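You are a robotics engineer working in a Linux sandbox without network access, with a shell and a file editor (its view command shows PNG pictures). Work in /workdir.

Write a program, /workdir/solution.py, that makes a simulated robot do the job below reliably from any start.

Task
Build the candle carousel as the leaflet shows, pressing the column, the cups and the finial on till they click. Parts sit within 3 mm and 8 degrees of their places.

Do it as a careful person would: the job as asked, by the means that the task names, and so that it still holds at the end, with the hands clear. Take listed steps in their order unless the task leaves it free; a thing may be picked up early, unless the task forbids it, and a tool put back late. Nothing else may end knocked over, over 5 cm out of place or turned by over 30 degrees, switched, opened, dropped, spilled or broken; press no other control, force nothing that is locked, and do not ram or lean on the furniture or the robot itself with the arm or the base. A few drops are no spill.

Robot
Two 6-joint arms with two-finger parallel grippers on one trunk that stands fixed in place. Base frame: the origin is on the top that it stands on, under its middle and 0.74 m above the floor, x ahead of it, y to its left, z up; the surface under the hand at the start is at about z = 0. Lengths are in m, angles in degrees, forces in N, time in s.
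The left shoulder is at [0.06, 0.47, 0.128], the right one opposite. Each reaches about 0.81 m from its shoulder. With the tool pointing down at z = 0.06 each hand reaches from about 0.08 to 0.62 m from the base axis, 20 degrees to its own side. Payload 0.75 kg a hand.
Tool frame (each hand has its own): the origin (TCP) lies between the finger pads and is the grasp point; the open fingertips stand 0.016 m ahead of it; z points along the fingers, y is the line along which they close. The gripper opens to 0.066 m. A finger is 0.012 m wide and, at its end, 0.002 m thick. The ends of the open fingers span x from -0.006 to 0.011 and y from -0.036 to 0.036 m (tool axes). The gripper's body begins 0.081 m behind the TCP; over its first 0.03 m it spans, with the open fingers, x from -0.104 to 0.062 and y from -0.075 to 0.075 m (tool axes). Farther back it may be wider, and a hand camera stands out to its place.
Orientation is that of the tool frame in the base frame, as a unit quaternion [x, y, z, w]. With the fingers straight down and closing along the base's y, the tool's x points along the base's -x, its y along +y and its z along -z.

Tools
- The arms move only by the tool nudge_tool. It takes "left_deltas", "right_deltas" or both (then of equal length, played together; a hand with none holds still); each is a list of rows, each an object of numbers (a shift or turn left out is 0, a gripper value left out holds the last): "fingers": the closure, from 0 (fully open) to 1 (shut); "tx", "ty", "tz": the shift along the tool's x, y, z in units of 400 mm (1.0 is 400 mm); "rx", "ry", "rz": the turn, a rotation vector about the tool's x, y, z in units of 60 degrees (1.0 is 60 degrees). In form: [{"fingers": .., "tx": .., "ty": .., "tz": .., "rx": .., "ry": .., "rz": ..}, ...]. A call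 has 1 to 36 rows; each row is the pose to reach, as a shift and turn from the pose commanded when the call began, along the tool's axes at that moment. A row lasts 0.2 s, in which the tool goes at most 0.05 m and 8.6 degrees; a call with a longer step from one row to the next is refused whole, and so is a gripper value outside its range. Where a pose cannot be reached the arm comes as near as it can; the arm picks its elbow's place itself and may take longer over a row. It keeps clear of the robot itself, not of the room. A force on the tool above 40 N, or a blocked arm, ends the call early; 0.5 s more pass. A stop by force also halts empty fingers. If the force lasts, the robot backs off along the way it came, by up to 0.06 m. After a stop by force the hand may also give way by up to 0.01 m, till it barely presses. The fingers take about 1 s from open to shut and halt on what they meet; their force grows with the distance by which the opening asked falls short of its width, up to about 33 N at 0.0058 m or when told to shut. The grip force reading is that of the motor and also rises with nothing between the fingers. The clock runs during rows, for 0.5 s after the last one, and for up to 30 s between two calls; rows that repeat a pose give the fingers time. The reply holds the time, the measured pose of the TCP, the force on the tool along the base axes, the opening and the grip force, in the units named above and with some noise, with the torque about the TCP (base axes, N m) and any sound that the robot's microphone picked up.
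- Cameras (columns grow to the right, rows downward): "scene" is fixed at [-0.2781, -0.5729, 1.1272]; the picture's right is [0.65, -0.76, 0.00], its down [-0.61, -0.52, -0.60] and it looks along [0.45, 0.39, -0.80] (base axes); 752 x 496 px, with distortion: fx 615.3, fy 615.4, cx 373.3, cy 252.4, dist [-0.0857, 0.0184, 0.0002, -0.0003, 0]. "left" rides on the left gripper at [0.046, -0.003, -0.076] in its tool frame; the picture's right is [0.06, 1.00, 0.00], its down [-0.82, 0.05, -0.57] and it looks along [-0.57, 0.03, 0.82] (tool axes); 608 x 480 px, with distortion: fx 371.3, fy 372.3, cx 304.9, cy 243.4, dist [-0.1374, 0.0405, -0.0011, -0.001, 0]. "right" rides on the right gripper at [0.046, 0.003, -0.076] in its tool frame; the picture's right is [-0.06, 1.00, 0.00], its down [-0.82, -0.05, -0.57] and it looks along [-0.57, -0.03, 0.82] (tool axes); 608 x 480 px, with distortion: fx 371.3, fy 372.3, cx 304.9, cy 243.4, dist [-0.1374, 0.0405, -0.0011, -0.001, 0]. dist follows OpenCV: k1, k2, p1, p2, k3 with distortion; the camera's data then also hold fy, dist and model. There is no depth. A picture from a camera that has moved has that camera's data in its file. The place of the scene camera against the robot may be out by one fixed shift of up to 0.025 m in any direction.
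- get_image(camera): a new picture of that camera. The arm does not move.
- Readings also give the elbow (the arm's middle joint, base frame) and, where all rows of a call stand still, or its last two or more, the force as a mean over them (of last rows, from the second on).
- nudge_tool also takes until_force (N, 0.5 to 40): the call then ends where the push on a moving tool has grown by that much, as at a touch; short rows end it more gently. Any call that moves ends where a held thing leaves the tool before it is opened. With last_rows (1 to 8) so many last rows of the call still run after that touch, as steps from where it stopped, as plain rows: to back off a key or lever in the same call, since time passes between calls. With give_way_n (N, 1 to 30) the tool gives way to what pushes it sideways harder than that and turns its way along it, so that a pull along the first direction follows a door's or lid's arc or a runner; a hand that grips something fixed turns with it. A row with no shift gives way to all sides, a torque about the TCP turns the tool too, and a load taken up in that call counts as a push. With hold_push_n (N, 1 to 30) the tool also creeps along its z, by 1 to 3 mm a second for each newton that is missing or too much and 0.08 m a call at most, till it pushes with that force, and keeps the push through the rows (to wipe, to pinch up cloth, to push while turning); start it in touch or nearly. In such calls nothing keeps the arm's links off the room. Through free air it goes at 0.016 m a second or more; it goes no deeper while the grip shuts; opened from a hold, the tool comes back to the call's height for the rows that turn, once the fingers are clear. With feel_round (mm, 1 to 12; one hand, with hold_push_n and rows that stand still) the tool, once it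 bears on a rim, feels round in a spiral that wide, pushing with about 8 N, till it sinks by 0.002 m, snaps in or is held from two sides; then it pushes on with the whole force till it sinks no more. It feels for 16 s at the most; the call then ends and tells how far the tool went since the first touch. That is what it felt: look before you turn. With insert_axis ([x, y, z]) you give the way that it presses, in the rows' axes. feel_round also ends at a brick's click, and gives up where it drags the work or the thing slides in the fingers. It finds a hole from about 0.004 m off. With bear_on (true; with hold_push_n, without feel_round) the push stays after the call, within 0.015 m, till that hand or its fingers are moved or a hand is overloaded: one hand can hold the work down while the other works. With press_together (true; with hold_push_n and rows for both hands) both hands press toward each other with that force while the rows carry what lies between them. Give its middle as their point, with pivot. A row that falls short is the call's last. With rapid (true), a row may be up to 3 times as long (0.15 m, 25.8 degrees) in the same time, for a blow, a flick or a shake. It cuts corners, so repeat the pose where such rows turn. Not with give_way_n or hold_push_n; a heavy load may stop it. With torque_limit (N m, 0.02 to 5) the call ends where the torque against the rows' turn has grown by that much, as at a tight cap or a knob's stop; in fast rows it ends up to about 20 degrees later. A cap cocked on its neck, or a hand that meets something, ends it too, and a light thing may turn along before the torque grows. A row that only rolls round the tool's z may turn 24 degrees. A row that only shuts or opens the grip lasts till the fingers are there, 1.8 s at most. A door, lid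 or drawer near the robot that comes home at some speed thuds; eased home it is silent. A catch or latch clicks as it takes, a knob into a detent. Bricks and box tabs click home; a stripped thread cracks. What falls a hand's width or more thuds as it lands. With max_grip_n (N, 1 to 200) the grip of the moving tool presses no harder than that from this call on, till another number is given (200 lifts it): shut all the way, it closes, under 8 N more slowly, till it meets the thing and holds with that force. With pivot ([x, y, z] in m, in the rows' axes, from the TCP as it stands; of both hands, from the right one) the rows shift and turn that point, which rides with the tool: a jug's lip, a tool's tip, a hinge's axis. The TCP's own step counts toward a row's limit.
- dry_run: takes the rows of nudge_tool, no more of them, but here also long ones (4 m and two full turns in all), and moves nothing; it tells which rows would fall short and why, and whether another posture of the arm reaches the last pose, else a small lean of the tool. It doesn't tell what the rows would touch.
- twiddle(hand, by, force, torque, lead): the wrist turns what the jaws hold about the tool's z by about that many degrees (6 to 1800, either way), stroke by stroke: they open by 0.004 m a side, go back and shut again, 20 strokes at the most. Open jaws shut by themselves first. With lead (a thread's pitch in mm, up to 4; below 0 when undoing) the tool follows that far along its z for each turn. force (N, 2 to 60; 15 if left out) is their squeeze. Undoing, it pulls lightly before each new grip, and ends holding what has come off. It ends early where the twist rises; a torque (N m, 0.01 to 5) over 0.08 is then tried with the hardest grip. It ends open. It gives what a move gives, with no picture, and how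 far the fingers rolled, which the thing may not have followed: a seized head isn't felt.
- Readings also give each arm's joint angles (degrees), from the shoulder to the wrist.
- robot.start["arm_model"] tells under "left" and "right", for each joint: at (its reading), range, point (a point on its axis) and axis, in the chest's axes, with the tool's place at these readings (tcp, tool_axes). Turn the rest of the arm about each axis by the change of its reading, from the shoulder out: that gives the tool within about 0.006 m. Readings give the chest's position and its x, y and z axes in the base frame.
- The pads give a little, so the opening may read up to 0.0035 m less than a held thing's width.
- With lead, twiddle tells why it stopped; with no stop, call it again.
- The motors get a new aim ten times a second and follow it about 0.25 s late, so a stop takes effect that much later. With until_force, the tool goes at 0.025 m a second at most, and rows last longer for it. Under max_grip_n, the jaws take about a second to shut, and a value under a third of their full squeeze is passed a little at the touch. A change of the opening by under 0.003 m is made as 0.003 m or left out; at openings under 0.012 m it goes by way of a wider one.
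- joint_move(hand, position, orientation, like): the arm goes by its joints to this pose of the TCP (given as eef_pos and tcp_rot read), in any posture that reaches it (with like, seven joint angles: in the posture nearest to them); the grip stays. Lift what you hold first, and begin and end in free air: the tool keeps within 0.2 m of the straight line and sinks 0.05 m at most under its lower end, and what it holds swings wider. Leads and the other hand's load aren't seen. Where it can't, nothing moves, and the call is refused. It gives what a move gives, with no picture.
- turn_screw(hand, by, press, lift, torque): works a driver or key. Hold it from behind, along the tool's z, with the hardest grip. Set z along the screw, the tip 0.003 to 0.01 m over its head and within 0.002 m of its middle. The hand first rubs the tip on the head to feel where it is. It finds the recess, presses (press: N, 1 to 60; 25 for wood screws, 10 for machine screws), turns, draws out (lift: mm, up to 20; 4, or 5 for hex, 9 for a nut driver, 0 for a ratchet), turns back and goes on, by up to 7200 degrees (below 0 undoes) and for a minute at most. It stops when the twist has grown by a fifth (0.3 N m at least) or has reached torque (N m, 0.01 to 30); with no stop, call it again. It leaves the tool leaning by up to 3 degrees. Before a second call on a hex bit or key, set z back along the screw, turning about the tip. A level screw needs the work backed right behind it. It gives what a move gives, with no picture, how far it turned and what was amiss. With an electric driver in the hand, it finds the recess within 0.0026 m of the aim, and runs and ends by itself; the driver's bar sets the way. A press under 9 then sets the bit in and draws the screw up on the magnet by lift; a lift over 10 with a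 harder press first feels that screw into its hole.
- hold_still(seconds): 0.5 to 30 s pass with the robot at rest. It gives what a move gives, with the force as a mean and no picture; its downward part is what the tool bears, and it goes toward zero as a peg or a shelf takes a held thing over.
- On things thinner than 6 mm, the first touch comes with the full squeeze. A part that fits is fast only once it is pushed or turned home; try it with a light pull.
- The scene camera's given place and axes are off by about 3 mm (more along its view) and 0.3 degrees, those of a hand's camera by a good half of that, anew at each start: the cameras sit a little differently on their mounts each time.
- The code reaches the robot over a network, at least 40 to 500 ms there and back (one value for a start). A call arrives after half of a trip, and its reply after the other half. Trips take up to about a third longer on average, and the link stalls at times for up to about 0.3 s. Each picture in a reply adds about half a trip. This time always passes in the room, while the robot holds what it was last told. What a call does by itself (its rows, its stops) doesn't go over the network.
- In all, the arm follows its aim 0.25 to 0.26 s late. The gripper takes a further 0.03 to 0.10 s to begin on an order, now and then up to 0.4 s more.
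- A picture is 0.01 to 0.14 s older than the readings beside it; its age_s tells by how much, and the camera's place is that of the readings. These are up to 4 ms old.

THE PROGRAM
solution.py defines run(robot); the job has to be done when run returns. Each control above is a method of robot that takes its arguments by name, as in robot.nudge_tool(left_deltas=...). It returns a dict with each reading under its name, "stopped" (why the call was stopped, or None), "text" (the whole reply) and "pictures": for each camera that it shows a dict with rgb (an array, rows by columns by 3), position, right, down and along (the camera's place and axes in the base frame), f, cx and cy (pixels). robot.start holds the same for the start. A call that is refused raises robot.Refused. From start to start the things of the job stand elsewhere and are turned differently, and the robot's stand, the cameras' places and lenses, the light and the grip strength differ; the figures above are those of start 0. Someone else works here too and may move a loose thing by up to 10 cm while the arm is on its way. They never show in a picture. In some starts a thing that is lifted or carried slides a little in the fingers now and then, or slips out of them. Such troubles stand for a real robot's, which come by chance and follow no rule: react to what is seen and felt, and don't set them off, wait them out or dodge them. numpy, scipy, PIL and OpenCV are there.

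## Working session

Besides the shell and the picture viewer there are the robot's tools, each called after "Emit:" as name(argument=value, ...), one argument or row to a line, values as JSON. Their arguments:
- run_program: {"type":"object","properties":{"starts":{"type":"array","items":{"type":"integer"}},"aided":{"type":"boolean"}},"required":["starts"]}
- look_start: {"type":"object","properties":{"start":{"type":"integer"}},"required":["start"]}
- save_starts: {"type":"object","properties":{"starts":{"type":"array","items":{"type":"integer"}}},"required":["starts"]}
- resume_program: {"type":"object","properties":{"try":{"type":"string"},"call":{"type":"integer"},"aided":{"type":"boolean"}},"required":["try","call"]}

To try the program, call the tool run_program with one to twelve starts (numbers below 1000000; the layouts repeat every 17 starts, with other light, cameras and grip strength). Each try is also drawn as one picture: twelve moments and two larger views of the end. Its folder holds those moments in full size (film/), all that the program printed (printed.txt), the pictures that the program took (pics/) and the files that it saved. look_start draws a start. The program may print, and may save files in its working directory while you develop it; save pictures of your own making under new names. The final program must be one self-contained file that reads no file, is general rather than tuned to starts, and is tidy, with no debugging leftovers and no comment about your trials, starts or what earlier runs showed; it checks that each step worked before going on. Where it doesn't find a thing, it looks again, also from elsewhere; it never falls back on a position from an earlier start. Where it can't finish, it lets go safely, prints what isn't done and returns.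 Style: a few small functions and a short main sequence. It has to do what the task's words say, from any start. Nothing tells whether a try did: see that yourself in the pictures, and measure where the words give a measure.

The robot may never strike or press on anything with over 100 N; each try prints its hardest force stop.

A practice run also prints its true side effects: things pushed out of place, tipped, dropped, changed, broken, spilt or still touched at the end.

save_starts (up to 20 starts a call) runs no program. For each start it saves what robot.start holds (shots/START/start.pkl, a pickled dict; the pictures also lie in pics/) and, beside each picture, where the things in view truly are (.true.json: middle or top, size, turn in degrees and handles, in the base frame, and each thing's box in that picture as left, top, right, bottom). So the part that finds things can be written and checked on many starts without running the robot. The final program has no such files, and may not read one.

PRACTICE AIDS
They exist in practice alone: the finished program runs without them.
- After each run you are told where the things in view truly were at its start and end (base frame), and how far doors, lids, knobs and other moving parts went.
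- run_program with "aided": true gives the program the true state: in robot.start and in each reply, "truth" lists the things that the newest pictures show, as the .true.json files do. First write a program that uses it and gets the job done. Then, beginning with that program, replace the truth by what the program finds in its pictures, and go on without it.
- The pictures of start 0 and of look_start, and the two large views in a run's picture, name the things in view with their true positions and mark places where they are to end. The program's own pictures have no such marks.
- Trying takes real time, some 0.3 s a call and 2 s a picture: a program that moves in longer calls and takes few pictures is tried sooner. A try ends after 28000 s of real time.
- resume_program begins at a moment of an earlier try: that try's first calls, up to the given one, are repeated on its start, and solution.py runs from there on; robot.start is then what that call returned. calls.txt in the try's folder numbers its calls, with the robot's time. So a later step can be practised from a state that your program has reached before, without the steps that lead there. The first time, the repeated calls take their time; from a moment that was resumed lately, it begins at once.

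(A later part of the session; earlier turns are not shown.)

```bash
cd /workdir; ls; ls src; wc -l src/p?.py; cat src/mk.py; cat src/x3.py; cat src/dbg.py
```

```text
dev
lsall.py
pics
runs
shots
solution.py
src
start0
dbg.py
dr.py
ld.py
mk.py
p1.py
p2.py
p2a.py
p3.py
p3_old.py
p4.py
p5.py
p5_old.py
p5_v2.py
p6.py
p6_v2.py
p7.py
plot.py
t1.py
t10.py
t11.py
t12.py
t13.py
t14.py
t15.py
t16.py
t17.py
t18.py
t19.py
t2.py
t20.py
t21.py
t22.py
t3.py
t4.py
t5.py
t6.py
t7.py
t8.py
t9.py
x1.py
x2.py
x3.py
x4.py
  309 src/p1.py
   96 src/p2.py
  257 src/p3.py
  171 src/p4.py
  298 src/p5.py
  306 src/p6.py
  133 src/p7.py
 1570 total
import sys,pickle
from ld import *
s=''.join(open(f'/workdir/src/{n}.py').read() for n in ['p1','p2','p3','p4','p5','p6','p7','dbg',sys.argv[1]])
if len(sys.argv)>2:
    d=[e[2] for e in loadlog(sys.argv[2]) if e[1]=='checkpoint' and e[0]==int(sys.argv[3])][0]
    s=s.replace('RESUME = None','RESUME = '+repr(pickle.dumps(d)),1)
open('/workdir/solution.py','w').write(s); compile(s,'s','exec')
RESUME = None
_run, _take_stock = run, take_stock
def take_stock(shop):
    global RESUME
    if RESUME: restore(shop, pickle.loads(RESUME)); RESUME = None
    elif shop.built: checkpoint(shop); LOG[-1][2]['setback'] = True
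    if not STATE.pop('skip', False): _take_stock(shop); checkpoint(shop)
def run(robot):
    try: _run(Spy(robot))
    except Exception: say(traceback.format_exc()[-900:]); print('CRASH')
    finally: save()


# ---------------------------------------------------------------- dev only
import pickle, time, os, traceback, sys
np.set_printoptions(precision=1, suppress=True, linewidth=220)
LOG = []
STATE = dict(n=0, t=0.0)
def say(*a, draw=None):
    open('say.txt', 'a').write(f"[{STATE['n']} {STATE['t']:.0f}s] " + ' '.join(map(str, a)) + '\n')
    if draw: LOG.append((draw[0].n, 'draw', dict(kind=draw[1].name, pose=draw[2].copy(), text=' '.join(map(str, a[:3]))), None))
def show(T):
    return f"{(T[:3,3]*1000).round(1)} t{tilt(T):.1f}@{heading(T[:,2]):.0f} y{heading(T[:,0]):.1f}"
class Spy:
    def __init__(s, robot):
        s.r = robot; s.start = robot.start
        if 'left' not in robot.start.get('pictures', {}):
            fake = dict(position=[0, 0, 0], right=[1, 0, 0], down=[0, 1, 0], along=[0, 0, 1])
            s.start = {**robot.hold_still(seconds=0.5), 'pictures': dict(left=fake, right=fake)}
        s.Refused = robot.Refused; s.truth = robot.start.get('truth')
    def __getattr__(s, name):
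        def f(**kw):
            STATE['n'] += 1
            r = getattr(s.r, name)(**kw)
            if 'time' in r: STATE['t'] = r['time']
            if r.get('truth'): s.truth = r['truth']
            extra = [l for l in r['text'].split('\n') if l and not l.startswith(('time', 'left_', 'right_', 'chest', 'left joints', 'right joints'))]
            if name != 'get_image' and (extra or r['stopped']): say('NOTE', name, r['stopped'] or '', extra)
            LOG.append((STATE['n'], name, kw, {k: v for k, v in r.items() if k not in ('pictures', 'text', 'arm_model')}))
            return r
        return f
_look = Arm.look
def look(self):
    v = _look(self); v.n = STATE['n']
    LOG.append((STATE['n'], 'view', dict(side=self.side, pose=v.pose.copy(), given=v.given, errors=self.errors.copy(), mount=self.mount, jaws=self.jaws, tool=self.tool(), opening=self.read('opening'), tag=STATE.get('tag')), None))
    return v
Arm.look = look
_send = Arm.send
def send(self, *a, **k):
    _send(self, *a, **k)
    LOG.append((STATE['n'], 'sent', dict(side=self.side, aim=self.aim.copy(), q=self.joints(), ideal=self.ideal_aim(self.joints()), by=sys._getframe(1).f_code.co_name), None))
Arm.send = send
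def save(): pickle.dump(LOG, open('log.pkl', 'wb'))
def checkpoint(shop):
    seats = sum(shop.steps, [])
    d = dict(arms=[{k: v for k, v in a.__dict__.items() if k not in ('robot', 'reply', 'load')} for a in shop.arms], kit=shop.kit, racks=shop.racks,
             loose=[(p.kind.name, p.pose) for p in shop.loose], star=shop.star.pose, busy=shop.busy and shop.busy.side,
             built=[(i, p.offset) for i, p in enumerate(seats) if p in shop.built], n=STATE['n'], t=STATE['t'],
             loads=[a.load and (a.load.kind.name, a.load.pose) for a in shop.arms], stumbles=shop.stumbles)
    LOG.append((STATE['n'], 'checkpoint', pickle.loads(pickle.dumps(d)), None)); say('checkpoint'); save()
KINDS = {k.name: k for k in (STAR, COLUMN, CUP, CANDLE, HUB, VANE, FINIAL)}
def restore(shop, d):
    for a, s, l in zip(shop.arms, d['arms'], d.get('loads', [None, None])): a.__dict__.update(s); a.rising = a.rising.astype(bool); a.load = l and Part(KINDS[l[0]], l[1])
    if 'jaws' not in d['arms'][0]: shop.arms[0].jaws = shift(0.00005, 0.00055, 0); shop.arms[1].jaws = shift(0.00146, 0, 0.00058)
    shop.kit, shop.racks = d['kit'], d['racks']; shop.star.pose = d['star']; shop.built = [shop.star]
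    shop.loose = [Part(KINDS[k], p) for k, p in d['loose']]; shop.busy = {a.side: a for a in shop.arms}.get(d['busy'])
    STATE['n'] = d['n'] + 1; seats = sum(shop.steps, []); shop.stumbles = d.get('stumbles', 0); STATE['skip'] = not d.get('setback')
    for i, off in d['built']: seats[i].offset = off; shop.built.append(seats[i])
```

```bash
cd /workdir/src; cat p1.py p2.py
```

```text
"""Builds the candle carousel with two arms, guided by the hand cameras.

Poses are 4x4 matrices in the base frame, lengths are metres, angles degrees.
"""
import contextlib
import copy
import functools
import itertools
from dataclasses import dataclass, field

import cv2
import numpy as np
from scipy.optimize import least_squares, linear_sum_assignment
from scipy.spatial import ConvexHull, cKDTree
from scipy.spatial.transform import Rotation

inv, norm = np.linalg.inv, np.linalg.norm
MM = 0.001


class Setback(Exception):
    """A step did not work, so things have to be looked at anew."""


# ---------------------------------------------------------------- geometry

def turn(axis, degrees):
    i, j = {"x": (1, 2), "y": (2, 0), "z": (0, 1)}[axis]
    angle = np.radians(degrees)
    pose = np.zeros(np.shape(angle) + (4, 4)) + np.eye(4)
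    pose[..., i, i] = pose[..., j, j] = np.cos(angle)
    pose[..., j, i], pose[..., i, j] = np.sin(angle), -np.sin(angle)
    return pose


def shift(x=0.0, y=0.0, z=0.0):
    pose = np.eye(4)
    pose[:3, 3] = x, y, z
    return pose


def motion(six):
    """Pose from a shift and a rotation vector."""
    pose = shift(*six[:3])
    pose[:3, :3] = Rotation.from_rotvec(six[3:], degrees=True).as_matrix()
    return pose


def rotation_vector(pose):
    return Rotation.from_matrix(pose[..., :3, :3]).as_rotvec(degrees=True)


def apply(pose, points):
    return np.asarray(points) @ np.swapaxes(pose[..., :3, :3], -1, -2) + pose[..., None, :3, 3]


def placed(pose, pieces):
    return [apply(pose, piece) for piece in pieces]


def heading(vector):
    return np.degrees(np.arctan2(vector[1], vector[0]))


def wrap(angle, period=360):
    return (angle + period / 2) % period - period / 2


def tilt(pose):
    return np.degrees(np.arccos(np.clip(pose[2, 2], -1, 1)))


def ring(radius, z, count, first=0):
    angles = np.radians(first + np.arange(count) * 360 / count)
    return np.c_[radius * np.cos(angles), radius * np.sin(angles), np.full(count, z)]


def pointing_down(azimuth, lean):
    """Tool axes with the fingers down, their tips swung toward the azimuth by lean."""
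    return turn("z", azimuth) @ turn("y", 180 - lean)


# -------------------------------------------------------------------- arms

ELBOW, FOREARM, HAND = np.array([0.05955, 0, 0.3]), 0.3, 0.1997
JOINT_RANGE = np.array([[-100, -85, 24, -150, 12, -170], [100, 66, 165, 150, 121, 170]])
JOINT_SAG = np.array([0, 0.15, 0.17, 0.75, 0.25, 0])            # degrees per N m of own weight
JOINT_PLAY = np.array([0.3, 0.72, 0.5, 0.12, 0.08, 0.26])       # lag by friction, degrees
JOINT_GIVE = np.array([1.3, 0.22, 0.25, 1.1, 0.37, 1.5])        # degrees per N m of outer load
TRIM_GAIN = np.repeat([0.5, 0.25], 3)                           # share of a miss that is taken for a lasting one
ERROR_SPREAD = np.repeat([3, 0.5, 10 * MM, 0.5, 1.5 * MM, 0.2], [6, 6, 3, 3, 3, 3])


def link_frames(sign, joints):
    """Frames of the six joints and of the tool, from the shoulder."""
    links = [np.eye(4), np.eye(4), shift(*ELBOW), shift(z=FOREARM), np.eye(4), np.eye(4)]
    frames = [np.eye(4)]
    for link, axis, angle in zip(links, "zyyzyz", np.moveaxis(joints, -1, 0)):
        frames.append(frames[-1] @ link @ turn(axis, angle * sign if axis == "z" else angle))
    return np.stack(frames[1:] + [frames[-1] @ shift(z=HAND)], -3)


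def joint_angles(sign, tool):
    """Joint angles that bring the tool to a pose seen from the shoulder; NaN out of reach."""
    x, y, z = np.moveaxis(tool[..., :3, 3] - HAND * tool[..., :3, 2], -1, 0)
    upper, crook = norm(ELBOW), np.arctan2(ELBOW[0], ELBOW[2])
    cosine = (x * x + y * y + z * z - upper ** 2 - FOREARM ** 2) / (2 * upper * FOREARM)
    bend = np.arccos(np.where(abs(cosine) < 1, cosine, np.nan))
    rise = np.arctan2(np.hypot(x, y), z) - np.arctan2(FOREARM * np.sin(bend), upper + FOREARM * cosine)
    waist, shoulder, elbow = np.degrees([np.arctan2(y, x), rise - crook, bend + crook])
    wrist = turn("y", -shoulder - elbow) @ turn("z", -waist) @ tool
    roll = np.degrees(np.arctan2(wrist[..., 1, 2], wrist[..., 0, 2]))
    pitch = np.degrees(np.arccos(np.clip(wrist[..., 2, 2], -1, 1)))
    spin = np.degrees(np.arctan2(wrist[..., 2, 1], -wrist[..., 2, 0]))
    return np.stack([sign * waist, shoulder, elbow, sign * roll, pitch, sign * spin], -1)


def joint_axes(sign, frames):
    return np.where(np.array([1, 0, 0, 1, 0, 1])[:, None], sign * frames[..., :6, :3, 2], frames[..., :6, :3, 1])


def jacobian(sign, frames, point):
    """How far a point that rides on the tool moves per radian of each joint (6 x 3)."""
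    return np.cross(joint_axes(sign, frames), point[..., None, :] - frames[..., :6, :3, 3])


def weight_torque(sign, joints):
    frames = link_frames(sign, joints)
    masses = [(1, ELBOW / 2), (2, [0, 0, FOREARM / 2]), (6, [-0.02, 0, -0.11])]
    return sum(-0.8 * 9.81 * (np.arange(6) <= link)
               * jacobian(sign, frames, apply(frames[..., link, :, :], [centre])[..., 0, :])[..., 2]
               for link, centre in masses)


def in_range(joints, leeway=0):
    return np.all((joints >= JOINT_RANGE[0] - leeway) & (joints <= JOINT_RANGE[1] + leeway), -1)


def subdivide(waypoints, step):
    legs = [np.linspace(a, b, int(abs(b - a).max() / step) + 2)[1:] for a, b in zip(waypoints, waypoints[1:])]
    return np.concatenate([waypoints[:1]] + legs)


def camera_pose(picture):
    pose = shift(*picture["position"])
    pose[:3, :3] = Rotation.from_matrix(np.transpose([picture[k] for k in ("right", "down", "along")])).as_matrix()
    return pose


class Arm:
    """One arm, moved and read in true poses: its calibration, sag and friction are allowed for."""

    def __init__(self, robot, side):
        self.robot, self.side, self.reply = robot, side, robot.start
        self.sign = -1 if side == "left" else 1
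        self.shoulder = shift(0.06, -0.47 * self.sign, 0.128)
        self.mount = inv(self.read_pose()) @ camera_pose(robot.start["pictures"][side])
        self.errors = np.zeros(len(ERROR_SPREAD))   # joint offsets, joint give, base pose, camera pose
        self.jaws = np.eye(4)                       # the fingers' true frame on the wrist's tool frame
        self.trim, self.rising = np.zeros(6), np.zeros(6, bool)
        self.load, self.clicked = None, False       # the part in the hand, posed in the tool frame
        self.aim, self.aim_known = self.read_joints(self.read_pose()), False

    def read(self, name):
        return self.reply[f"{self.side}_{name}"]

    def read_pose(self):
        return motion(np.r_[self.read("eef_pos"), Rotation.from_quat(self.read("tcp_rot")).as_rotvec(degrees=True)])

    def read_joints(self, read_pose):
        return joint_angles(self.sign, inv(self.shoulder) @ read_pose)

    def misreading(self, joints):
        return self.errors[:6] + self.errors[6:12] * weight_torque(self.sign, joints)

    def base(self):
        return self.shoulder @ motion(self.errors[12:18])

    def frames(self, joints):
        frames = self.base() @ link_frames(self.sign, joints)
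        frames[..., -1, :, :] = frames[..., -1, :, :] @ self.jaws
        return frames

    def solve(self, tool):
        return joint_angles(self.sign, inv(self.base()) @ tool @ inv(self.jaws))

    def reach(self, tools):
        joints = self.solve(tools)
        if not in_range(joints, 3).all():
            raise Setback(f"the {self.side} arm does not reach that far")
        return joints

    def joints(self):
        read = self.read_joints(self.read_pose())
        return read + self.misreading(read)

    def tool(self):
        return self.frames(self.joints())[-1]

    def lens(self):
        """The camera's pose on the tool."""
        return inv(self.jaws) @ motion(self.errors[18:]) @ self.mount

    def true_camera(self, given):
        read = self.read_joints(given @ inv(self.mount))
        return self.frames(read + self.misreading(read))[..., -1, :, :] @ self.lens()

    def ideal_aim(self, joints):
        """What a frictionless arm would have to be told to stand at these joint angles."""
        read = joints - self.misreading(joints - self.misreading(joints))
        return read - JOINT_SAG * weight_torque(self.sign, read)

    def call(self, rows, **options):
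        self.reply = self.robot.nudge_tool(**{self.side + "_deltas": rows}, **options)
        self.clicked |= "snap" in self.reply["text"] or "click" in self.reply["text"]
        if self.reply["stopped"]:
            self.aim, self.aim_known = self.ideal_aim(self.joints()), False
            raise Setback(f"the {self.side} arm was stopped: {self.reply['stopped']}")

    def send(self, aims, pace=1.0, rest=0):
        """Plays a path of aimed joint angles as rows."""
        aims = subdivide(np.vstack([self.aim, aims]), 0.5)
        poses = link_frames(self.sign, aims)[:, -1]
        steps = inv(poses[:-1]) @ poses[1:]
        length = np.maximum(norm(steps[:, :3, 3], axis=1) / 0.036, norm(rotation_vector(steps), axis=1) / 6)
        marks = [*np.flatnonzero(np.diff(np.r_[0, np.cumsum(length / pace) // 1])[:-1]) + 1] + [-1] * (1 + rest)
        for first in range(0, len(marks), 16):
            chunk = marks[first:first + 16]
            deltas = inv(link_frames(self.sign, self.aim)[-1]) @ poses[chunk]
            rows = np.c_[deltas[:, :3, 3] / 0.4, rotation_vector(deltas) / 60].tolist()
            self.call([dict(zip(("tx", "ty", "tz", "rx", "ry", "rz"), row)) for row in rows])
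            self.aim = aims[chunk[-1]]

    def follow(self, path, pace=1.0, rest=0):
        """Moves through true joint angles, leading each joint by its friction lag."""
        lags = []
        for step in np.diff(np.vstack([self.joints(), path]), axis=0):
            self.rising = np.where(abs(step) > 0.02, step > 0, self.rising)
            lags.append(np.where(self.rising, JOINT_PLAY, -JOINT_PLAY) + self.trim)
        self.send(self.ideal_aim(np.array(path)) + lags, pace, rest)

    def glide(self, goal, pace=0.5):
        """Moves the tool straight to a pose."""
        start = self.tool()
        change = np.r_[(inv(start) @ goal)[:3, 3], rotation_vector(inv(start) @ goal)]
        shares = np.linspace(0, 1, int(norm(change[:3]) / 0.01) + 2)[1:]
        self.follow(self.reach(start @ np.array([motion(share * change) for share in shares])), pace, rest=1)

    def correct(self, goal, point):
        """One step toward a tool pose; the stiffly running joints move only as far as this point needs them."""
        joints = self.joints()
        frames, wanted = self.frames(joints), self.reach(goal) - joints
        effect = np.c_[np.radians(jacobian(self.sign, frames, apply(frames[-1], [point])[0])) * [1, 1, 0.4] / MM,
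                       0.4 * joint_axes(self.sign, frames)]
        options = []
        for moving in (np.array(big + (True,) * 3) for big in itertools.product((False, True), repeat=3)):
            steps = np.linalg.lstsq(effect.T * moving, wanted @ effect, rcond=1e-3)[0] * moving
            doubt = moving * np.where((steps > 0) == self.rising, 0.08, 0.16) * norm(effect, axis=1)
            options.append((norm(np.r_[(wanted - steps) @ effect, doubt[:3]]), moving, steps))
        _, moving, steps = min(options, key=lambda option: option[0])
        self.rising = np.where(moving, steps > 0, self.rising)
        lead = np.where(self.rising, JOINT_PLAY, -JOINT_PLAY) * np.where(moving, 0.8, 0.3)
        self.send(self.ideal_aim(joints + steps) + lead + self.trim, rest=1)
        self.trim = np.clip(self.trim + moving * TRIM_GAIN * (joints + steps - self.joints()), -0.6, 0.6)

    def settle(self, goal, point=(0, 0, 0), within=0.6 * MM):
        """Corrects till this point of the tool stands where the goal puts it."""
        for attempt in range(8):
            miss = (apply(goal, [point]) - apply(self.tool(), [point]))[0]
            askew = norm(rotation_vector(inv(self.tool()) @ goal))
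            if norm(miss * [1, 1, 0.3]) < within * (1 + attempt / 8) and askew < 1.6:
                return
            self.correct(goal, point)

    def plunger(self, point):
        """Gives a function that sinks the tool from here, steers this point of it aside and bears down on it."""
        joints, tool = self.joints(), self.tool()
        frames = self.frames(joints)
        levers, axes = jacobian(self.sign, frames, apply(tool, [point])[0]), joint_axes(self.sign, frames)
        slope = np.degrees(np.linalg.solve(np.c_[levers, axes].T, [0, 0, -1, 0, 0, 0]))
        willing = np.r_[np.clip(abs(slope[:3]) / 100, 0.1, 1), 1, 1, 1]
        steer = np.degrees(np.linalg.pinv(np.c_[levers, 0.02 * axes].T * willing, 0.06)[:, :2].T * willing)
        start = self.ideal_aim(joints) + np.clip(slope / 100, -0.8, 0.8) * JOINT_PLAY + self.trim
        self.rising = slope > 0

        def plunge(depth, aside=(0, 0), force=0):
            self.send(start + slope * depth + aside @ steer - JOINT_GIVE * levers[:, 2] * force, 0.3, rest=1)
        return plunge

    def relax(self):
        """Takes the push off the tool."""
        self.send(self.ideal_aim(self.joints()) + self.trim, 0.3)

    def resume_aim(self):
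        """Ties the aim to a known pose again; the hand has to be in free air."""
        if not self.aim_known:
            aim = self.ideal_aim(self.joints())
            pose = self.shoulder @ link_frames(self.sign, aim)[-1]
            self.reply = self.robot.joint_move(
                hand=self.side, position=pose[:3, 3].tolist(), like=np.insert(aim, 2, 0).tolist(),
                orientation=Rotation.from_matrix(pose[:3, :3]).as_quat().tolist())
            self.aim, self.aim_known = aim, True

    def set_opening(self, width, **options):
        self.call([{"fingers": float(np.clip(1 - width / 0.066, 0, 1))}] * 2, **options)

    def look(self):
        picture = self.robot.get_image(camera=self.side)["pictures"][self.side]
        return View(picture, self)


# ------------------------------------------------------------------ shapes

def box(xs, ys, zs):
    """Corners of a box given in millimetres."""
    return np.array(list(itertools.product(xs, ys, zs))) * MM


def lathe(*profile):
    """Convex pieces of a turned part given as (height, radius) in millimetres."""
    rings = [ring(radius * MM, height * MM, 32) for height, radius in profile]
    return [np.r_[low, high] for low, high in zip(rings, rings[1:])]


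def skin(pieces, pitch):
    """Points spread over the faces of convex pieces."""
    points = []
    for piece in pieces:
        for corners in piece[ConvexHull(piece, qhull_options="QJ").simplices]:
            count = int(norm(corners - np.roll(corners, 1, 0), axis=1).max() / pitch) + 1
            shares = [(a, b, count - a - b) for a in range(count + 1) for b in range(count + 1 - a)]
            points.append(np.array(shares) @ corners / count)
    points = np.concatenate(pieces + points)
    return points[np.unique((points / pitch).round(), axis=0, return_index=True)[1]]


FINGER = np.r_[box((-3, 8.5), (0, 2), (16,)), box((-22, 28), (2, 26), (-46,)), box((-17, 23), (2, 30), (-72,))]
FINGERTIPS = box((8.2,), (33, -33), (16,))
FINGER_SKIN = np.r_[FINGER, skin([FINGER], 5 * MM)]
HAND_SKIN = skin([box((-18, 22), (-75, 75), (-98, -72)), box((-36, 18), (-25, 25), (-135, -85)),
                  np.r_[box((-104,), (-28, 28), (-96,)), box((-114,), (-28, 28), (-119,)),
                        box((-70, -36), (-28, 28), (-141, -110))],
                  box((22, 62), (-12, 12), (-95, -70)), box((-33, 33), (-35, 35), (-230, -130))], 12 * MM)
FOREARM_SKIN = skin([box((-32, 32), (-35, 35), (-40, 330))], 16 * MM)


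def both_fingers(points, opening):
    return [(points + [0, opening / 2, 0]) * [1, side, 1] for side in (1, -1)]


def patch(radius, height):
    return ring(radius * MM, height * MM, 24)


def lying(*tilts):
    return tuple((lean, 0, 0) for lean in tilts)


@dataclass(eq=False)
class Kind:
    """What one kind of part looks like, in a frame at the middle of its seat with z up."""
    name: str
    colour: tuple                                   # hue, saturation and brightness ranges
    body: list                                      # convex pieces of that colour
    trim: list = field(default_factory=list)        # convex pieces of other colours
    bright: list = field(default_factory=list)      # flat patches that show brighter than their rim
    dark: list = field(default_factory=list)        # flat patches that show darker than their rim
    period: float = 0                               # turn after which it looks the same; 0 if round
    rests: tuple = ((0, 0, 0),)                     # tilt, spin and height of the ways in which the kit holds it
    tumbles: tuple = ()                             # the same for all ways in which it can lie on a flat top

    def __post_init__(self):
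        self.pieces = self.body + self.trim
        self.corners, self.skin = np.concatenate(self.pieces), skin(self.pieces, 6 * MM)
        self.middle = (np.concatenate(self.body).min(0) + np.concatenate(self.body).max(0)) / 2


BOARD = 0.012
PIN_TOPS = np.r_[[[0, 0, 0.036]], ring(0.084, 0.030, 5)]
HUB_HOLES = [turn("z", 30 + 60 * k) @ shift(0.031, 0, 0.0175) for k in range(6)]
WALNUT = (10, 27, 0.4, 1, 0.12)
STAR_POINT = np.concatenate([box((x,), (-y, y), (21,)) for x, y in [(0, 0), (50.1, 36.4), (107, 14.8), (113.8, 5.9)]])
BLADE = np.concatenate([box((x,), (-y, y), (-0.7, 0.7))
                        for x, y in [(5.5, 6.1), (73.6, 21.9), (79.1, 19.4), (83.2, 10.5), (85, 3.5)]])

STAR = Kind("star base", WALNUT, [apply(turn("z", 72 * k), STAR_POINT) for k in range(5)],
            bright=[patch(4 if k == 0 else 3, 0) + top for k, top in enumerate(PIN_TOPS)], period=72)
COLUMN = Kind("column", (25, 41, 0.42, 0.85, 0.3),
              lathe((0, 21), (9.7, 21), (16, 15), (26.3, 9.2), (49.8, 12.5), (85.5, 8.5), (133.7, 8.5),
                    (139.4, 10.4), (146.2, 5.4)),
              lathe((146.2, 1.5), (175.8, 1.5), (180, 0.3)), rests=lying(94.4), tumbles=lying(94.4, 0))
CUP = Kind("cup", (15, 65, 0.55, 1, 0.2),
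           lathe((0, 10.9), (12, 10.9)) + lathe((12, 19), (13.5, 19)) + lathe((13.5, 10.3), (29, 10.3)),
           dark=[patch(8.4, 29)], rests=lying(0, 58), tumbles=lying(0, 58, 119, 180))
CANDLE = Kind("candle", (-12, 9, 0.5, 1, 0.25), lathe((0, 7), (62, 7), (70, 2)), lathe((70, 1), (78, 1)),
              rests=((0, 0, 0.008),), tumbles=lying(90, 0))
HUB = Kind("hub", WALNUT, lathe((0, 41.7), (17, 41.7)) + lathe((17, 9), (34, 9)), lathe((34, 3), (42, 3)),
           bright=[patch(3, 42)], dark=[apply(hole, box((-3.6, 3.6), (-3.6, 3.6), (-1,))) for hole in HUB_HOLES],
           period=60, tumbles=lying(0, 147))
VANE = Kind("vane", (38, 65, 0.15, 0.52, 0.6),
            [box((-5.5, 5.5), (-5.5, 5.5), (0, 22.7)), apply(shift(z=0.0075) @ turn("x", 30), BLADE)],
            [box((-3.2, 3.2), (-3.2, 3.2), (-16, 0))], period=360, rests=((0, 0, 0.011),),
            tumbles=((90, 100, 0), (90, -100, 0), (146, 71, 0), (38, -70, 0)))
FINIAL = Kind("finial", (41, 62, 0.5, 1, 0.5), lathe((0, 9.1), (9.3, 9.2), (16.4, 11.2), (20.8, 10.9), (44.1, 1.2)),
              rests=lying(82.6), tumbles=lying(82.6, 0, 112.5))
```

```bash
cd /workdir/src; cat p3.py p4.py
```

```text
# ------------------------------------------------------------------ vision

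UNKNOWN, FAMILIAR = (6, 6, 5, 8, 8, 12), (3, 3, 2, 3, 3, 4)     # how far poses may be out, in mm and degrees


class View:
    """A hand camera's picture, freed of lens distortion, with the camera's true pose."""

    SIZE = np.array([656, 512])

    def __init__(self, picture, arm):
        self.arm, self.given = arm, camera_pose(picture)
        self.pose, self.focal = arm.true_camera(self.given), picture["f"]
        lens = np.array([[self.focal, 0, picture["cx"]], [0, picture["fy"], picture["cy"]], [0, 0, 1]])
        ideal = np.array([[self.focal, 0, self.SIZE[0] / 2], [0, self.focal, self.SIZE[1] / 2], [0, 0, 1]])
        maps = cv2.initUndistortRectifyMap(lens, np.array(picture["dist"]), None, ideal, self.SIZE, cv2.CV_32FC1)
        self.rgb = cv2.remap(picture["rgb"], *maps, cv2.INTER_CUBIC, borderMode=cv2.BORDER_REPLICATE)
        self.clear = cv2.remap(np.ones(picture["rgb"].shape[:2], np.uint8), *maps, cv2.INTER_NEAREST)
        smooth = cv2.GaussianBlur(self.rgb, (0, 0), 0.7).astype(np.float32) / 255
        self.lab = cv2.cvtColor(smooth, cv2.COLOR_RGB2LAB) * np.float32([0.4, 1, 1])
        self.hsv, self.likenesses = cv2.cvtColor(smooth, cv2.COLOR_RGB2HSV), {}
        for finger in both_fingers(FINGER, arm.read("opening")):
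            self.hide(apply(self.pose @ inv(arm.lens()), finger))

    def silhouette(self, piece):
        return cv2.convexHull(np.clip(self.project(piece), -2000, 2000).round().astype(np.int32))

    def hide(self, piece):
        cv2.fillConvexPoly(self.clear, self.silhouette(piece), 0)
        cv2.polylines(self.clear, [self.silhouette(piece)], True, 0, 8)

    def cover(self, pieces):
        """For each pixel, the top of the highest piece that it shows."""
        tops = np.full(self.clear.shape, -1, np.float32)
        for piece in sorted(pieces, key=lambda piece: piece[:, 2].max()):
            cv2.fillConvexPoly(tops, self.silhouette(piece), float(piece[:, 2].max()))
        return tops

    def at(self, image, pixels):
        x, y = np.moveaxis(np.clip(pixels, 0, self.SIZE - 1).round().astype(int), -1, 0)
        return image[y, x]

    def shows(self, pixels):
        return (self.at(self.clear, pixels) > 0) & np.all((pixels > 3) & (pixels < self.SIZE - 4), -1)

    def likeness(self, kind):
        """How much each pixel has the colour of that kind of part, from 0 to 1."""
        if kind not in self.likenesses:
            hue_low, hue_high, pale, vivid, dim = kind.colour
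            hue, saturation, value = wrap(self.hsv[..., 0]), self.hsv[..., 1], self.hsv[..., 2]
            inside = [(hue - hue_low) / 6, (hue_high - hue) / 6, (saturation - pale) / 0.15,
                      (vivid - saturation) / 0.15 + (vivid == 1), (value - dim) / 0.15]
            self.likenesses[kind] = np.clip(np.min(inside, axis=0) + 0.5, 0, 1).astype(np.float32)
        return self.likenesses[kind]

    def project(self, points):
        local = (points - self.pose[:3, 3]) @ self.pose[:3, :3]
        return local[..., :2] / np.maximum(local[..., 2:], 0.005) * self.focal + self.SIZE / 2

    def project_held(self, points):
        return self.project(apply(self.pose @ inv(self.arm.lens()), points))

    def on_plane(self, pixels, z):
        rays = np.c_[(pixels - self.SIZE / 2) / self.focal, np.ones(len(pixels))] @ self.pose[:3, :3].T
        return self.pose[:3, 3] + rays * (z - self.pose[2, 3]) / np.minimum(rays[:, 2:], -1e-6)


def pin_spots(view):
    """Middles of the small bright spots that lie on reddish wood."""
    red, green, blue = np.moveaxis(view.rgb.astype(np.float32), 2, 0)
    excess = green - cv2.morphologyEx(cv2.GaussianBlur(green, (0, 0), 1), cv2.MORPH_OPEN, np.ones((23, 23)))
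    peak = cv2.dilate(cv2.GaussianBlur(excess, (0, 0), 1.5), np.ones((21, 21)))
    bright = (excess > 0.55 * peak) & (peak > 35) & (red > 0.95 * blue)
    count, labels, stats, centres = cv2.connectedComponentsWithStats(bright.astype(np.uint8))
    wood = (red > 1.2 * green) & (view.clear > 0)
    spots = []
    for label in range(1, count):
        width, height, area = stats[label, 2:]
        if 12 < area < 500 and area > 0.45 * max(width, height) ** 2:
            spot = (labels == label).astype(np.uint8)
            around = cv2.dilate(spot, np.ones((13, 13))) > cv2.dilate(spot, np.ones((7, 7)))
            if wood[around].mean() > 0.7:
                spots.append(centres[label])
    return np.reshape(spots, (-1, 2))


def fingertip_offset(views):
    """How far the open fingers, which show dark in all views of their camera, are from where they are taken to be."""
    grey = np.percentile([view.lab[..., 0] for view in views], 80, axis=0).astype(np.float32)
    window, corners = np.mgrid[-22:22:0.25, -22:22:0.25].T, []
    for guess, inward in zip(views[0].project_held(FINGERTIPS), (-1, 1)):
        levels = sample(grey, guess + window)
        dark = window[levels < np.percentile(levels, [3, 60]).mean()]
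        corners.append(guess + dark[np.argmax(dark @ [inward, -1])])
    fit = least_squares(lambda offset: (views[0].project_held(FINGERTIPS + offset) - corners).ravel(), np.zeros(3))
    return fit.x if abs(fit.fun).max() < 2 and norm(fit.x) < 5 * MM else np.zeros(3)


def sample(image, pixels):
    pixels = pixels.astype(np.float32)
    return cv2.remap(image, pixels[..., 0], pixels[..., 1], cv2.INTER_LINEAR, borderMode=cv2.BORDER_REPLICATE)


def outline(view, pieces, gap=3.0):
    """Points on the rim that these convex pieces show together, with its outward normals in the picture."""
    points, normals, hulls = [np.zeros((0, 3))], [np.zeros((0, 2))], []
    for corners in pieces:
        pixels = np.clip(view.project(corners), -2000, 2000)
        starts = cv2.convexHull(pixels.astype(np.float32), returnPoints=False).ravel()
        ends = np.roll(starts, -1)
        sides = pixels[ends] - pixels[starts]
        lengths = norm(sides, axis=1) + 1e-9
        outward = sides[:, ::-1] * [1, -1] / lengths[:, None]
        hulls.append((outward, (outward * pixels[starts]).sum(1)))
        along = np.arange(gap / 2, lengths.sum(), gap)
        side = np.searchsorted(lengths.cumsum(), along)
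        rest = ((lengths.cumsum()[side] - along) / lengths[side])[:, None]
        points.append(corners[starts[side]] * rest + corners[ends[side]] * (1 - rest))
        normals.append(outward[side])
    points, normals = np.concatenate(points), np.concatenate(normals)
    beyond = view.project(points) + 0.7 * normals
    free = np.ones(len(points), bool)
    for outward, offsets in hulls:
        free &= (beyond @ outward.T - offsets).max(1) > 0
    return points[free], normals[free]


def find_edges(view, likeness, points, normals, polarity, reach):
    """How far out the best edge lies from each outline point, in pixels, and how strong it is."""
    offsets = np.arange(-reach - 2, reach + 2.1, 0.5)
    lines = view.project(points)[:, None] + normals[:, None] * offsets[:, None]
    colours, alike, offsets = sample(view.lab, lines), sample(likeness, lines), offsets[2:-2]
    change = colours[:, :-4] - colours[:, 4:]
    strength = np.maximum(polarity * change[..., 0], 0) if polarity else norm(change, axis=2)
    favour = np.exp(-0.4 * (offsets / reach) ** 2) * (1 if polarity else 1 + 0.8 * (alike[:, :-4] - alike[:, 4:]))
    best, rows = np.clip((strength * favour).argmax(1), 2, len(offsets) - 3), np.arange(len(points))
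    before, peak, after = (strength[rows, best + step] for step in (-2, 0, 2))
    return offsets[best] + np.clip(0.5 * (before - after) / np.minimum(before - 2 * peak + after, -1e-6), -1, 1), peak


def edge_clues(view, members, screens, reach):
    """Visible outline points of (kind, pose) pairs with their normals, gaps to the nearest edge and polarity."""
    cover = view.cover(screens + [piece for kind, pose in members for piece in placed(pose, kind.pieces)])
    clues, total = [np.zeros((0, 8))], 1
    for kind, pose in members:
        for pieces, polarity in [(kind.pieces, 0), (kind.bright, 1), (kind.dark, -1)]:
            points, normals = outline(view, placed(pose, pieces))
            pixels = view.project(points)
            shown = view.shows(pixels) & (view.at(cover, pixels + 2.5 * normals) < points[:, 2] + 1.5 * MM)
            points, normals, total = points[shown], normals[shown], total + len(points)
            if len(points):
                gaps, strengths = find_edges(view, view.likeness(kind), points, normals, polarity, reach)
                clues.append(np.c_[points, normals, gaps, strengths, np.full(len(gaps), polarity)])
    return np.concatenate(clues), total


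def fit_outlines(views, members, frame, spread, reaches, screens=(), mark_weight=1):
    """Finds the motion that lays the outlines of (kind, pose) pairs on the edges in the pictures.

    spread tells how far they may be out: shifts in millimetres and turns in degrees about the frame's axes.
    Gives the motion, the share of the visible outline that was found, and the share that is visible."""
    spread, state = np.array(spread) * [MM, MM, MM, 1, 1, 1], np.zeros(7)

    def change(values):
        return frame @ motion(values[:6] * spread) @ inv(frame)

    for reach in reaches:
        nudges = np.array([change(state + 0.01 * unit) for unit in np.eye(7)[:6]]) @ inv(change(state))
        moved, rows, total = [(kind, change(state) @ pose) for kind, pose in members], [], 0
        for view in views:
            clues, count = edge_clues(view, moved, list(screens), reach)
            points, normals, gaps, strengths, marks = np.split(clues, [3, 5, 6, 7], axis=1)
            slopes = ((view.project(apply(nudges, points)) - view.project(points)) * normals).sum(2).T / 0.01
            rows.append(np.c_[slopes, 0.3 * (marks == 0), gaps, (strengths > 2.5) * np.where(marks, mark_weight, 1)])
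            total += count
        slopes, gaps, weights = np.split(np.concatenate(rows), [7, 8], axis=1)
        gaps, weights, step = gaps[:, 0] - slopes[:, 6] * state[6], weights[:, 0], np.zeros(7)
        for width in np.linspace(reach, 0.4 * reach, 5):
            trust = weights / (1 + ((gaps - slopes @ step) / width) ** 2) ** 2 / (0.7 * reach) ** 2
            step = np.linalg.solve(slopes.T * trust @ slopes + np.eye(7), slopes.T * trust @ gaps - state)
        state += step
    found = (abs(gaps - slopes @ step) < 1) & (weights > 0)
    return change(state), found.sum() / max(len(found), 20), len(found) / total


def fit_pose(views, kind, pose, spread, reaches=(8, 5, 3, 2, 2), screens=()):
    """Fits one part about its middle; gives its pose and the shares of its outline found and visible."""
    middle = shift(*apply(pose, [kind.middle])[0])
    change, share, shown = fit_outlines(views, [(kind, pose)], middle, spread, reaches, screens)
    return change @ pose, share, shown


def at_rest(kind, rest, yaw):
    """The pose of a part that lies in one of its ways with its middle over the origin."""
    lean, spin, height = rest
    pose = turn("z", yaw) @ turn("y", lean) @ turn("z", spin) @ shift(*-kind.middle)
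    return shift(z=height - apply(pose, kind.corners)[:, 2].min()) @ pose


def guesses(view, kind, rests, floor):
    """Rough poses at which the part's outline encloses its colour, the best first."""
    likeness, found = view.likeness(kind), []
    patches = cv2.morphologyEx(((likeness > 0.5) & (view.clear > 0)).astype(np.uint8), cv2.MORPH_OPEN, np.ones((3, 3)))
    count, labels, stats, centres = cv2.connectedComponentsWithStats(cv2.dilate(patches, np.ones((5, 5))))
    rests = [at_rest(kind, rest, yaw) for rest in rests
             for yaw in np.arange(0, 360 if rest[0] % 180 else kind.period or 1, 10)]
    for label in 1 + np.flatnonzero(stats[1:, 4] > 250):
        seeds = np.argwhere(labels[::3, ::3] == label)[:, ::-1] * 3.0
        for rest in rests:
            height = floor + apply(rest, [kind.middle])[0, 2]
            centre = view.on_plane(centres[[label]], height)[0]
            if norm(centre - view.pose[:3, 3]) > 0.55:
                break
            points, normals = outline(view, placed(shift(*centre[:2], floor) @ rest, kind.body))
            picks = np.linspace(0, len(points) - 1, 40).astype(int)
            rim = seeds[:, None] + view.project(points[picks]) - centres[label]
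            shown = view.shows(rim)
            contrast = sample(likeness, rim - 3 * normals[picks]) - sample(likeness, rim + 4 * normals[picks])
            scores = (contrast * shown).sum(1) / np.maximum(shown.sum(1), 32)
            for best in np.argsort(-scores)[:30]:
                if scores[best] > 0.35:
                    found.append((scores[best], shift(*view.on_plane(seeds[[best]], height)[0, :2], floor) @ rest))
    return distinct(kind, found, 0.8)


def distinct(kind, scored, alike=-2):
    """Of (score, pose) pairs, the best ones that lie apart or whose axes are less alike than this."""
    kept = []
    for score, pose in sorted(scored, key=lambda pair: -pair[0]):
        if all(norm(apply(pose - other, [kind.middle])[0, :2]) > 0.025 or pose[:3, 2] @ other[:3, 2] < alike
               for _, other in kept):
            kept.append((score, pose))
    return kept


def sightings(view, kind, rests, floor=0.009):
    """(score, pose) of each part of one kind that a picture seems to show."""
    found = []
    for score, guess in guesses(view, kind, rests, floor)[:14]:
        pose, share, shown = fit_pose([view], kind, guess, UNKNOWN)
        if share > 0.6 and shown > 0.5:
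            found.append((share * shown + 0.3 * score, pose))
    return found


def confirmed(views, kind, found):
    """Poses of the sightings that hold up in all pictures which show them, the surest first."""
    poses = []
    for score, pose in distinct(kind, found):
        shares = np.array([view.shows(view.project(apply(pose, kind.corners))).mean() for view in views])
        seeing = [view for view, share in zip(views, shares) if share >= min(0.6, shares.max())]
        pose, share, _ = fit_pose(seeing, kind, pose, UNKNOWN, reaches=(10, 8, 5, 3, 2, 2))
        if share > 0.6 and score + share > 1.4:
            poses.append((score + share, pose))
    return [pose for _, pose in distinct(kind, poses)]


# ---------------------------------------------------------------- planning

PARKED = np.array([0.0, -45, 120, 0, 90, 0])
ROOMY, TIGHT = 10 * MM, 2 * MM


class Relief:
    """A height map of what stands on the table, in cells of one millimetre."""

    CORNER, CELLS = np.array([0, -0.7]), np.array([750, 1400])

    def __init__(self, pieces, floor, leaflet):
        slope = 1.9 * (np.arange(self.CELLS[0]) * MM - leaflet)
        self.heights = np.tile(np.maximum(floor, slope), (self.CELLS[1], 1)).astype(np.float32)
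        posts = [ring(radius, height, 12) + [x, y, 0] for x, y, radius, height in
                 [(0.02, 0, 0.06, 1), (0.06, 0.47, 0.07, 0.15), (0.06, -0.47, 0.07, 0.15)]]
        for piece in sorted(pieces + posts, key=lambda piece: piece[:, 2].max()):
            outline = cv2.convexHull(((piece[:, :2] - self.CORNER) / MM).round().astype(np.int32))
            cv2.fillConvexPoly(self.heights, outline, float(max(piece[:, 2].max(), floor)))
        self.heights = np.maximum(self.heights, slope.astype(np.float32))
        self.grown = {}

    def under(self, points, margin):
        if margin not in self.grown:
            self.grown[margin] = cv2.dilate(self.heights, np.ones((2 * round(margin / MM) + 1,) * 2))
        x, y = np.moveaxis(np.clip((points[..., :2] - self.CORNER) / MM + 0.5, 0, self.CELLS - 1).astype(int), -1, 0)
        return self.grown[margin][y, x]

    def clears(self, points, margin):
        return np.all(points[..., 2] > self.under(points, margin) + margin, -1)

    def admits(self, arm, joints, opening, margin=ROOMY, load=None):
        """Which of these joint angles are within range and keep the arm and its load off everything."""
        joints = np.atleast_2d(joints)
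        free = in_range(joints)
        frames = arm.frames(joints[free])
        tips = np.concatenate(both_fingers(FINGER_SKIN, opening) + ([] if load is None else [load]))
        free[free] = (self.clears(apply(frames[:, -1], tips), margin)
                      & self.clears(apply(frames[:, -1], HAND_SKIN), min(ROOMY, 2.5 * margin))
                      & self.clears(apply(frames[:, 2], FOREARM_SKIN), ROOMY))
        return free


def joint_effort(joints, other):
    return norm((joints - other) * [2, 2, 1.5, 1, 1, 0.6], axis=-1)


def travel(arm, relief, goal):
    """Moves to joint angles by a free way, straight if it can, else by raised detours."""
    arm.resume_aim()
    start, opening, dice = np.clip(arm.joints(), *JOINT_RANGE), arm.read("opening"), np.random.default_rng(0)
    routes, load = [np.array([start, goal])], arm.load and arm.load.skin()
    for size in np.linspace(2, 35, 250):
        detours = start + np.outer(np.sort(dice.random(2)), goal - start)
        detours += size * (dice.normal(0, 0.5, (2, 6)) * [0.5, 1, 1, 1, 1, 1] - [0, 0.7, 0, 0, 0, 0])
        routes.append(np.vstack([start, np.clip(detours, *JOINT_RANGE), goal]))
    for margin in (2 * ROOMY, ROOMY, TIGHT):
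        for route in routes:
            path = subdivide(route, 1.5)
            heights = arm.frames(path)[:, -1, 2, 3]
            ends = np.minimum(joint_effort(path, start), joint_effort(path, goal)) < 8
            if (heights.min() > min(heights[0] - 0.005, heights[-1] - 0.005, 0.12)
                    and relief.admits(arm, path[~ends][::4], opening, margin, load).all()
                    and relief.admits(arm, path[~ends], opening, margin, load).all()
                    and relief.admits(arm, path[ends][1:-1], opening, TIGHT, load).all()):
                return arm.follow(path[1:], rest=1)
    raise Setback(f"the {arm.side} arm has no free way")


def viewpoints(arm, point, distance, azimuths, slants):
    """Joint angles from which the camera sees a point, just above the gap between the fingers."""
    sight = arm.lens() @ turn("x", 10) @ shift(z=distance)
    tools = pointing_down(azimuths, slants - 25)
    tools[:, :3, 3] = point - tools[:, :3, :3] @ sight[:3, 3]
    return arm.solve(tools)


def look_at(arm, relief, point, distance, skip=0):
    """Takes a picture of a point from above; skip asks for another side than the handiest."""
    azimuths, slants = np.mgrid[0:360:15, -40:41:10].reshape(2, -1)
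    joints = viewpoints(arm, point, distance, azimuths, slants)
    usable = np.flatnonzero(relief.admits(arm, joints, arm.read("opening"), 2 * ROOMY))
    if not len(usable):
        raise Setback(f"the {arm.side} arm cannot look there")
    costs = joint_effort(joints[usable], arm.joints()) + 4 * abs(slants[usable])
    travel(arm, relief, joints[usable[np.argsort(costs)[7 * skip % len(usable)]]])
    return arm.look()


# ------------------------------------------------------------- calibration

def match_pins(view, spots, yaw):
    """Finds the star's pin pattern, turned about as yaw says: its pose, pin numbers and pixels."""
    places = view.on_plane(spots, BOARD + PIN_TOPS[1, 2])
    best = None
    for centre, outer in itertools.product(view.on_plane(spots, BOARD + PIN_TOPS[0, 2]), places):
        scale = norm((outer - centre)[:2]) / 0.084
        if abs(scale - 1) < 0.2:
            star = shift(*centre[:2], BOARD) @ turn("z", yaw + wrap(heading(outer - centre) - yaw, 72))
            gaps = norm(apply(star, PIN_TOPS * scale)[:, None, :2] - places[:, :2], axis=2)
            seen = np.flatnonzero(gaps.min(1) < 0.018)
            score = len(seen) - 20 * gaps.min(1)[seen].sum()
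            if len(seen) >= 4 and (best is None or score > best[0]):
                best = score, star, seen, spots[gaps.argmin(1)[seen]]
    return best and best[1:]


def fit_calibration(arms, views, matches, star):
    """Adjusts the arms' errors, the views' poses and the star's pose to the pins matched."""
    def adopt(values):
        for arm, errors in zip(arms, values[3:].reshape(len(arms), -1)):
            arm.errors = errors * ERROR_SPREAD
            own = [view for view in views if view.arm is arm]
            for view, camera in zip(own, arm.true_camera(np.array([view.given for view in own]))):
                view.pose = camera
        return star @ shift(*values[:2] * 0.01) @ turn("z", values[2])

    def misfits(values):
        tops = apply(adopt(values), PIN_TOPS)
        gaps = [(view.project(tops[match[0]]) - match[1]).ravel() for view, match in zip(views, matches) if match]
        return np.concatenate(gaps + [0.3 * values[3:]])

    values = np.zeros(3 + len(arms) * len(ERROR_SPREAD))
    for loss in ("soft_l1", "cauchy"):
        values = least_squares(misfits, values, loss=loss, max_nfev=40).x
    return adopt(values)


def spot_star(arms, relief):
    for skip, y, arm in itertools.product(range(3), (0, 0.12, -0.12), arms):
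        view = look_at(arm, relief, [0.3, y, 0.04], 0.3, skip)
        match = match_pins(view, pin_spots(view), 0)
        if match and len(match[1]) >= 5:
            return match[0], arm
        travel(arm, relief, PARKED)
    raise Setback("the star base is not to be seen")


def varied_viewpoints(arm, relief, point, count):
    dice = np.random.default_rng(0)
    joints = np.concatenate([viewpoints(arm, point, distance, dice.uniform(0, 360, 200), dice.uniform(-45, 45, 200))
                             for distance in (0.22, 0.26, 0.31)])
    joints = joints[relief.admits(arm, joints, 0.066, 2 * ROOMY) & (joints[:, 4] > 20)]
    chosen = [0]
    while len(chosen) < count:
        chosen.append(joint_effort(joints[:, None], joints[chosen]).min(1).argmax())
    return sorted(joints[chosen], key=lambda angles: angles[5])


def calibrate(arms, relief):
    """Learns how each arm truly stands from many views of the star's pins; gives the star's pose."""
    star, first = spot_star(arms, relief)
    views = []
    for arm, count in [(first, 12), (arms[arms[0] is first], 12), (first, 1)]:
        for joints in varied_viewpoints(arm, relief, star[:3, 3] + [0, 0, 0.03], count):
            travel(arm, relief, joints)
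            views.append(arm.look())
        travel(arm, relief, PARKED)
    spots = [pin_spots(view) for view in views]
    matches = [match_pins(view, own, heading(star[:, 0])) for view, own in zip(views, spots)]
    star = fit_calibration(arms, views, [match and match[1:] for match in matches], star)
    matches = []
    for view, own in zip(views, spots):
        gaps = norm(view.project(apply(star, PIN_TOPS))[:, None] - np.r_[own, [[-99, -99]]], axis=2)
        seen = np.flatnonzero(gaps.min(1) < 2.5)
        matches.append((seen, own[gaps.argmin(1)[seen]]) if len(seen) >= 3 else None)
    if not matches[-1] or matches.count(None) > 4:
        raise Setback("the views of the star base do not agree")
    return fit_calibration(arms, views, matches, star)
```

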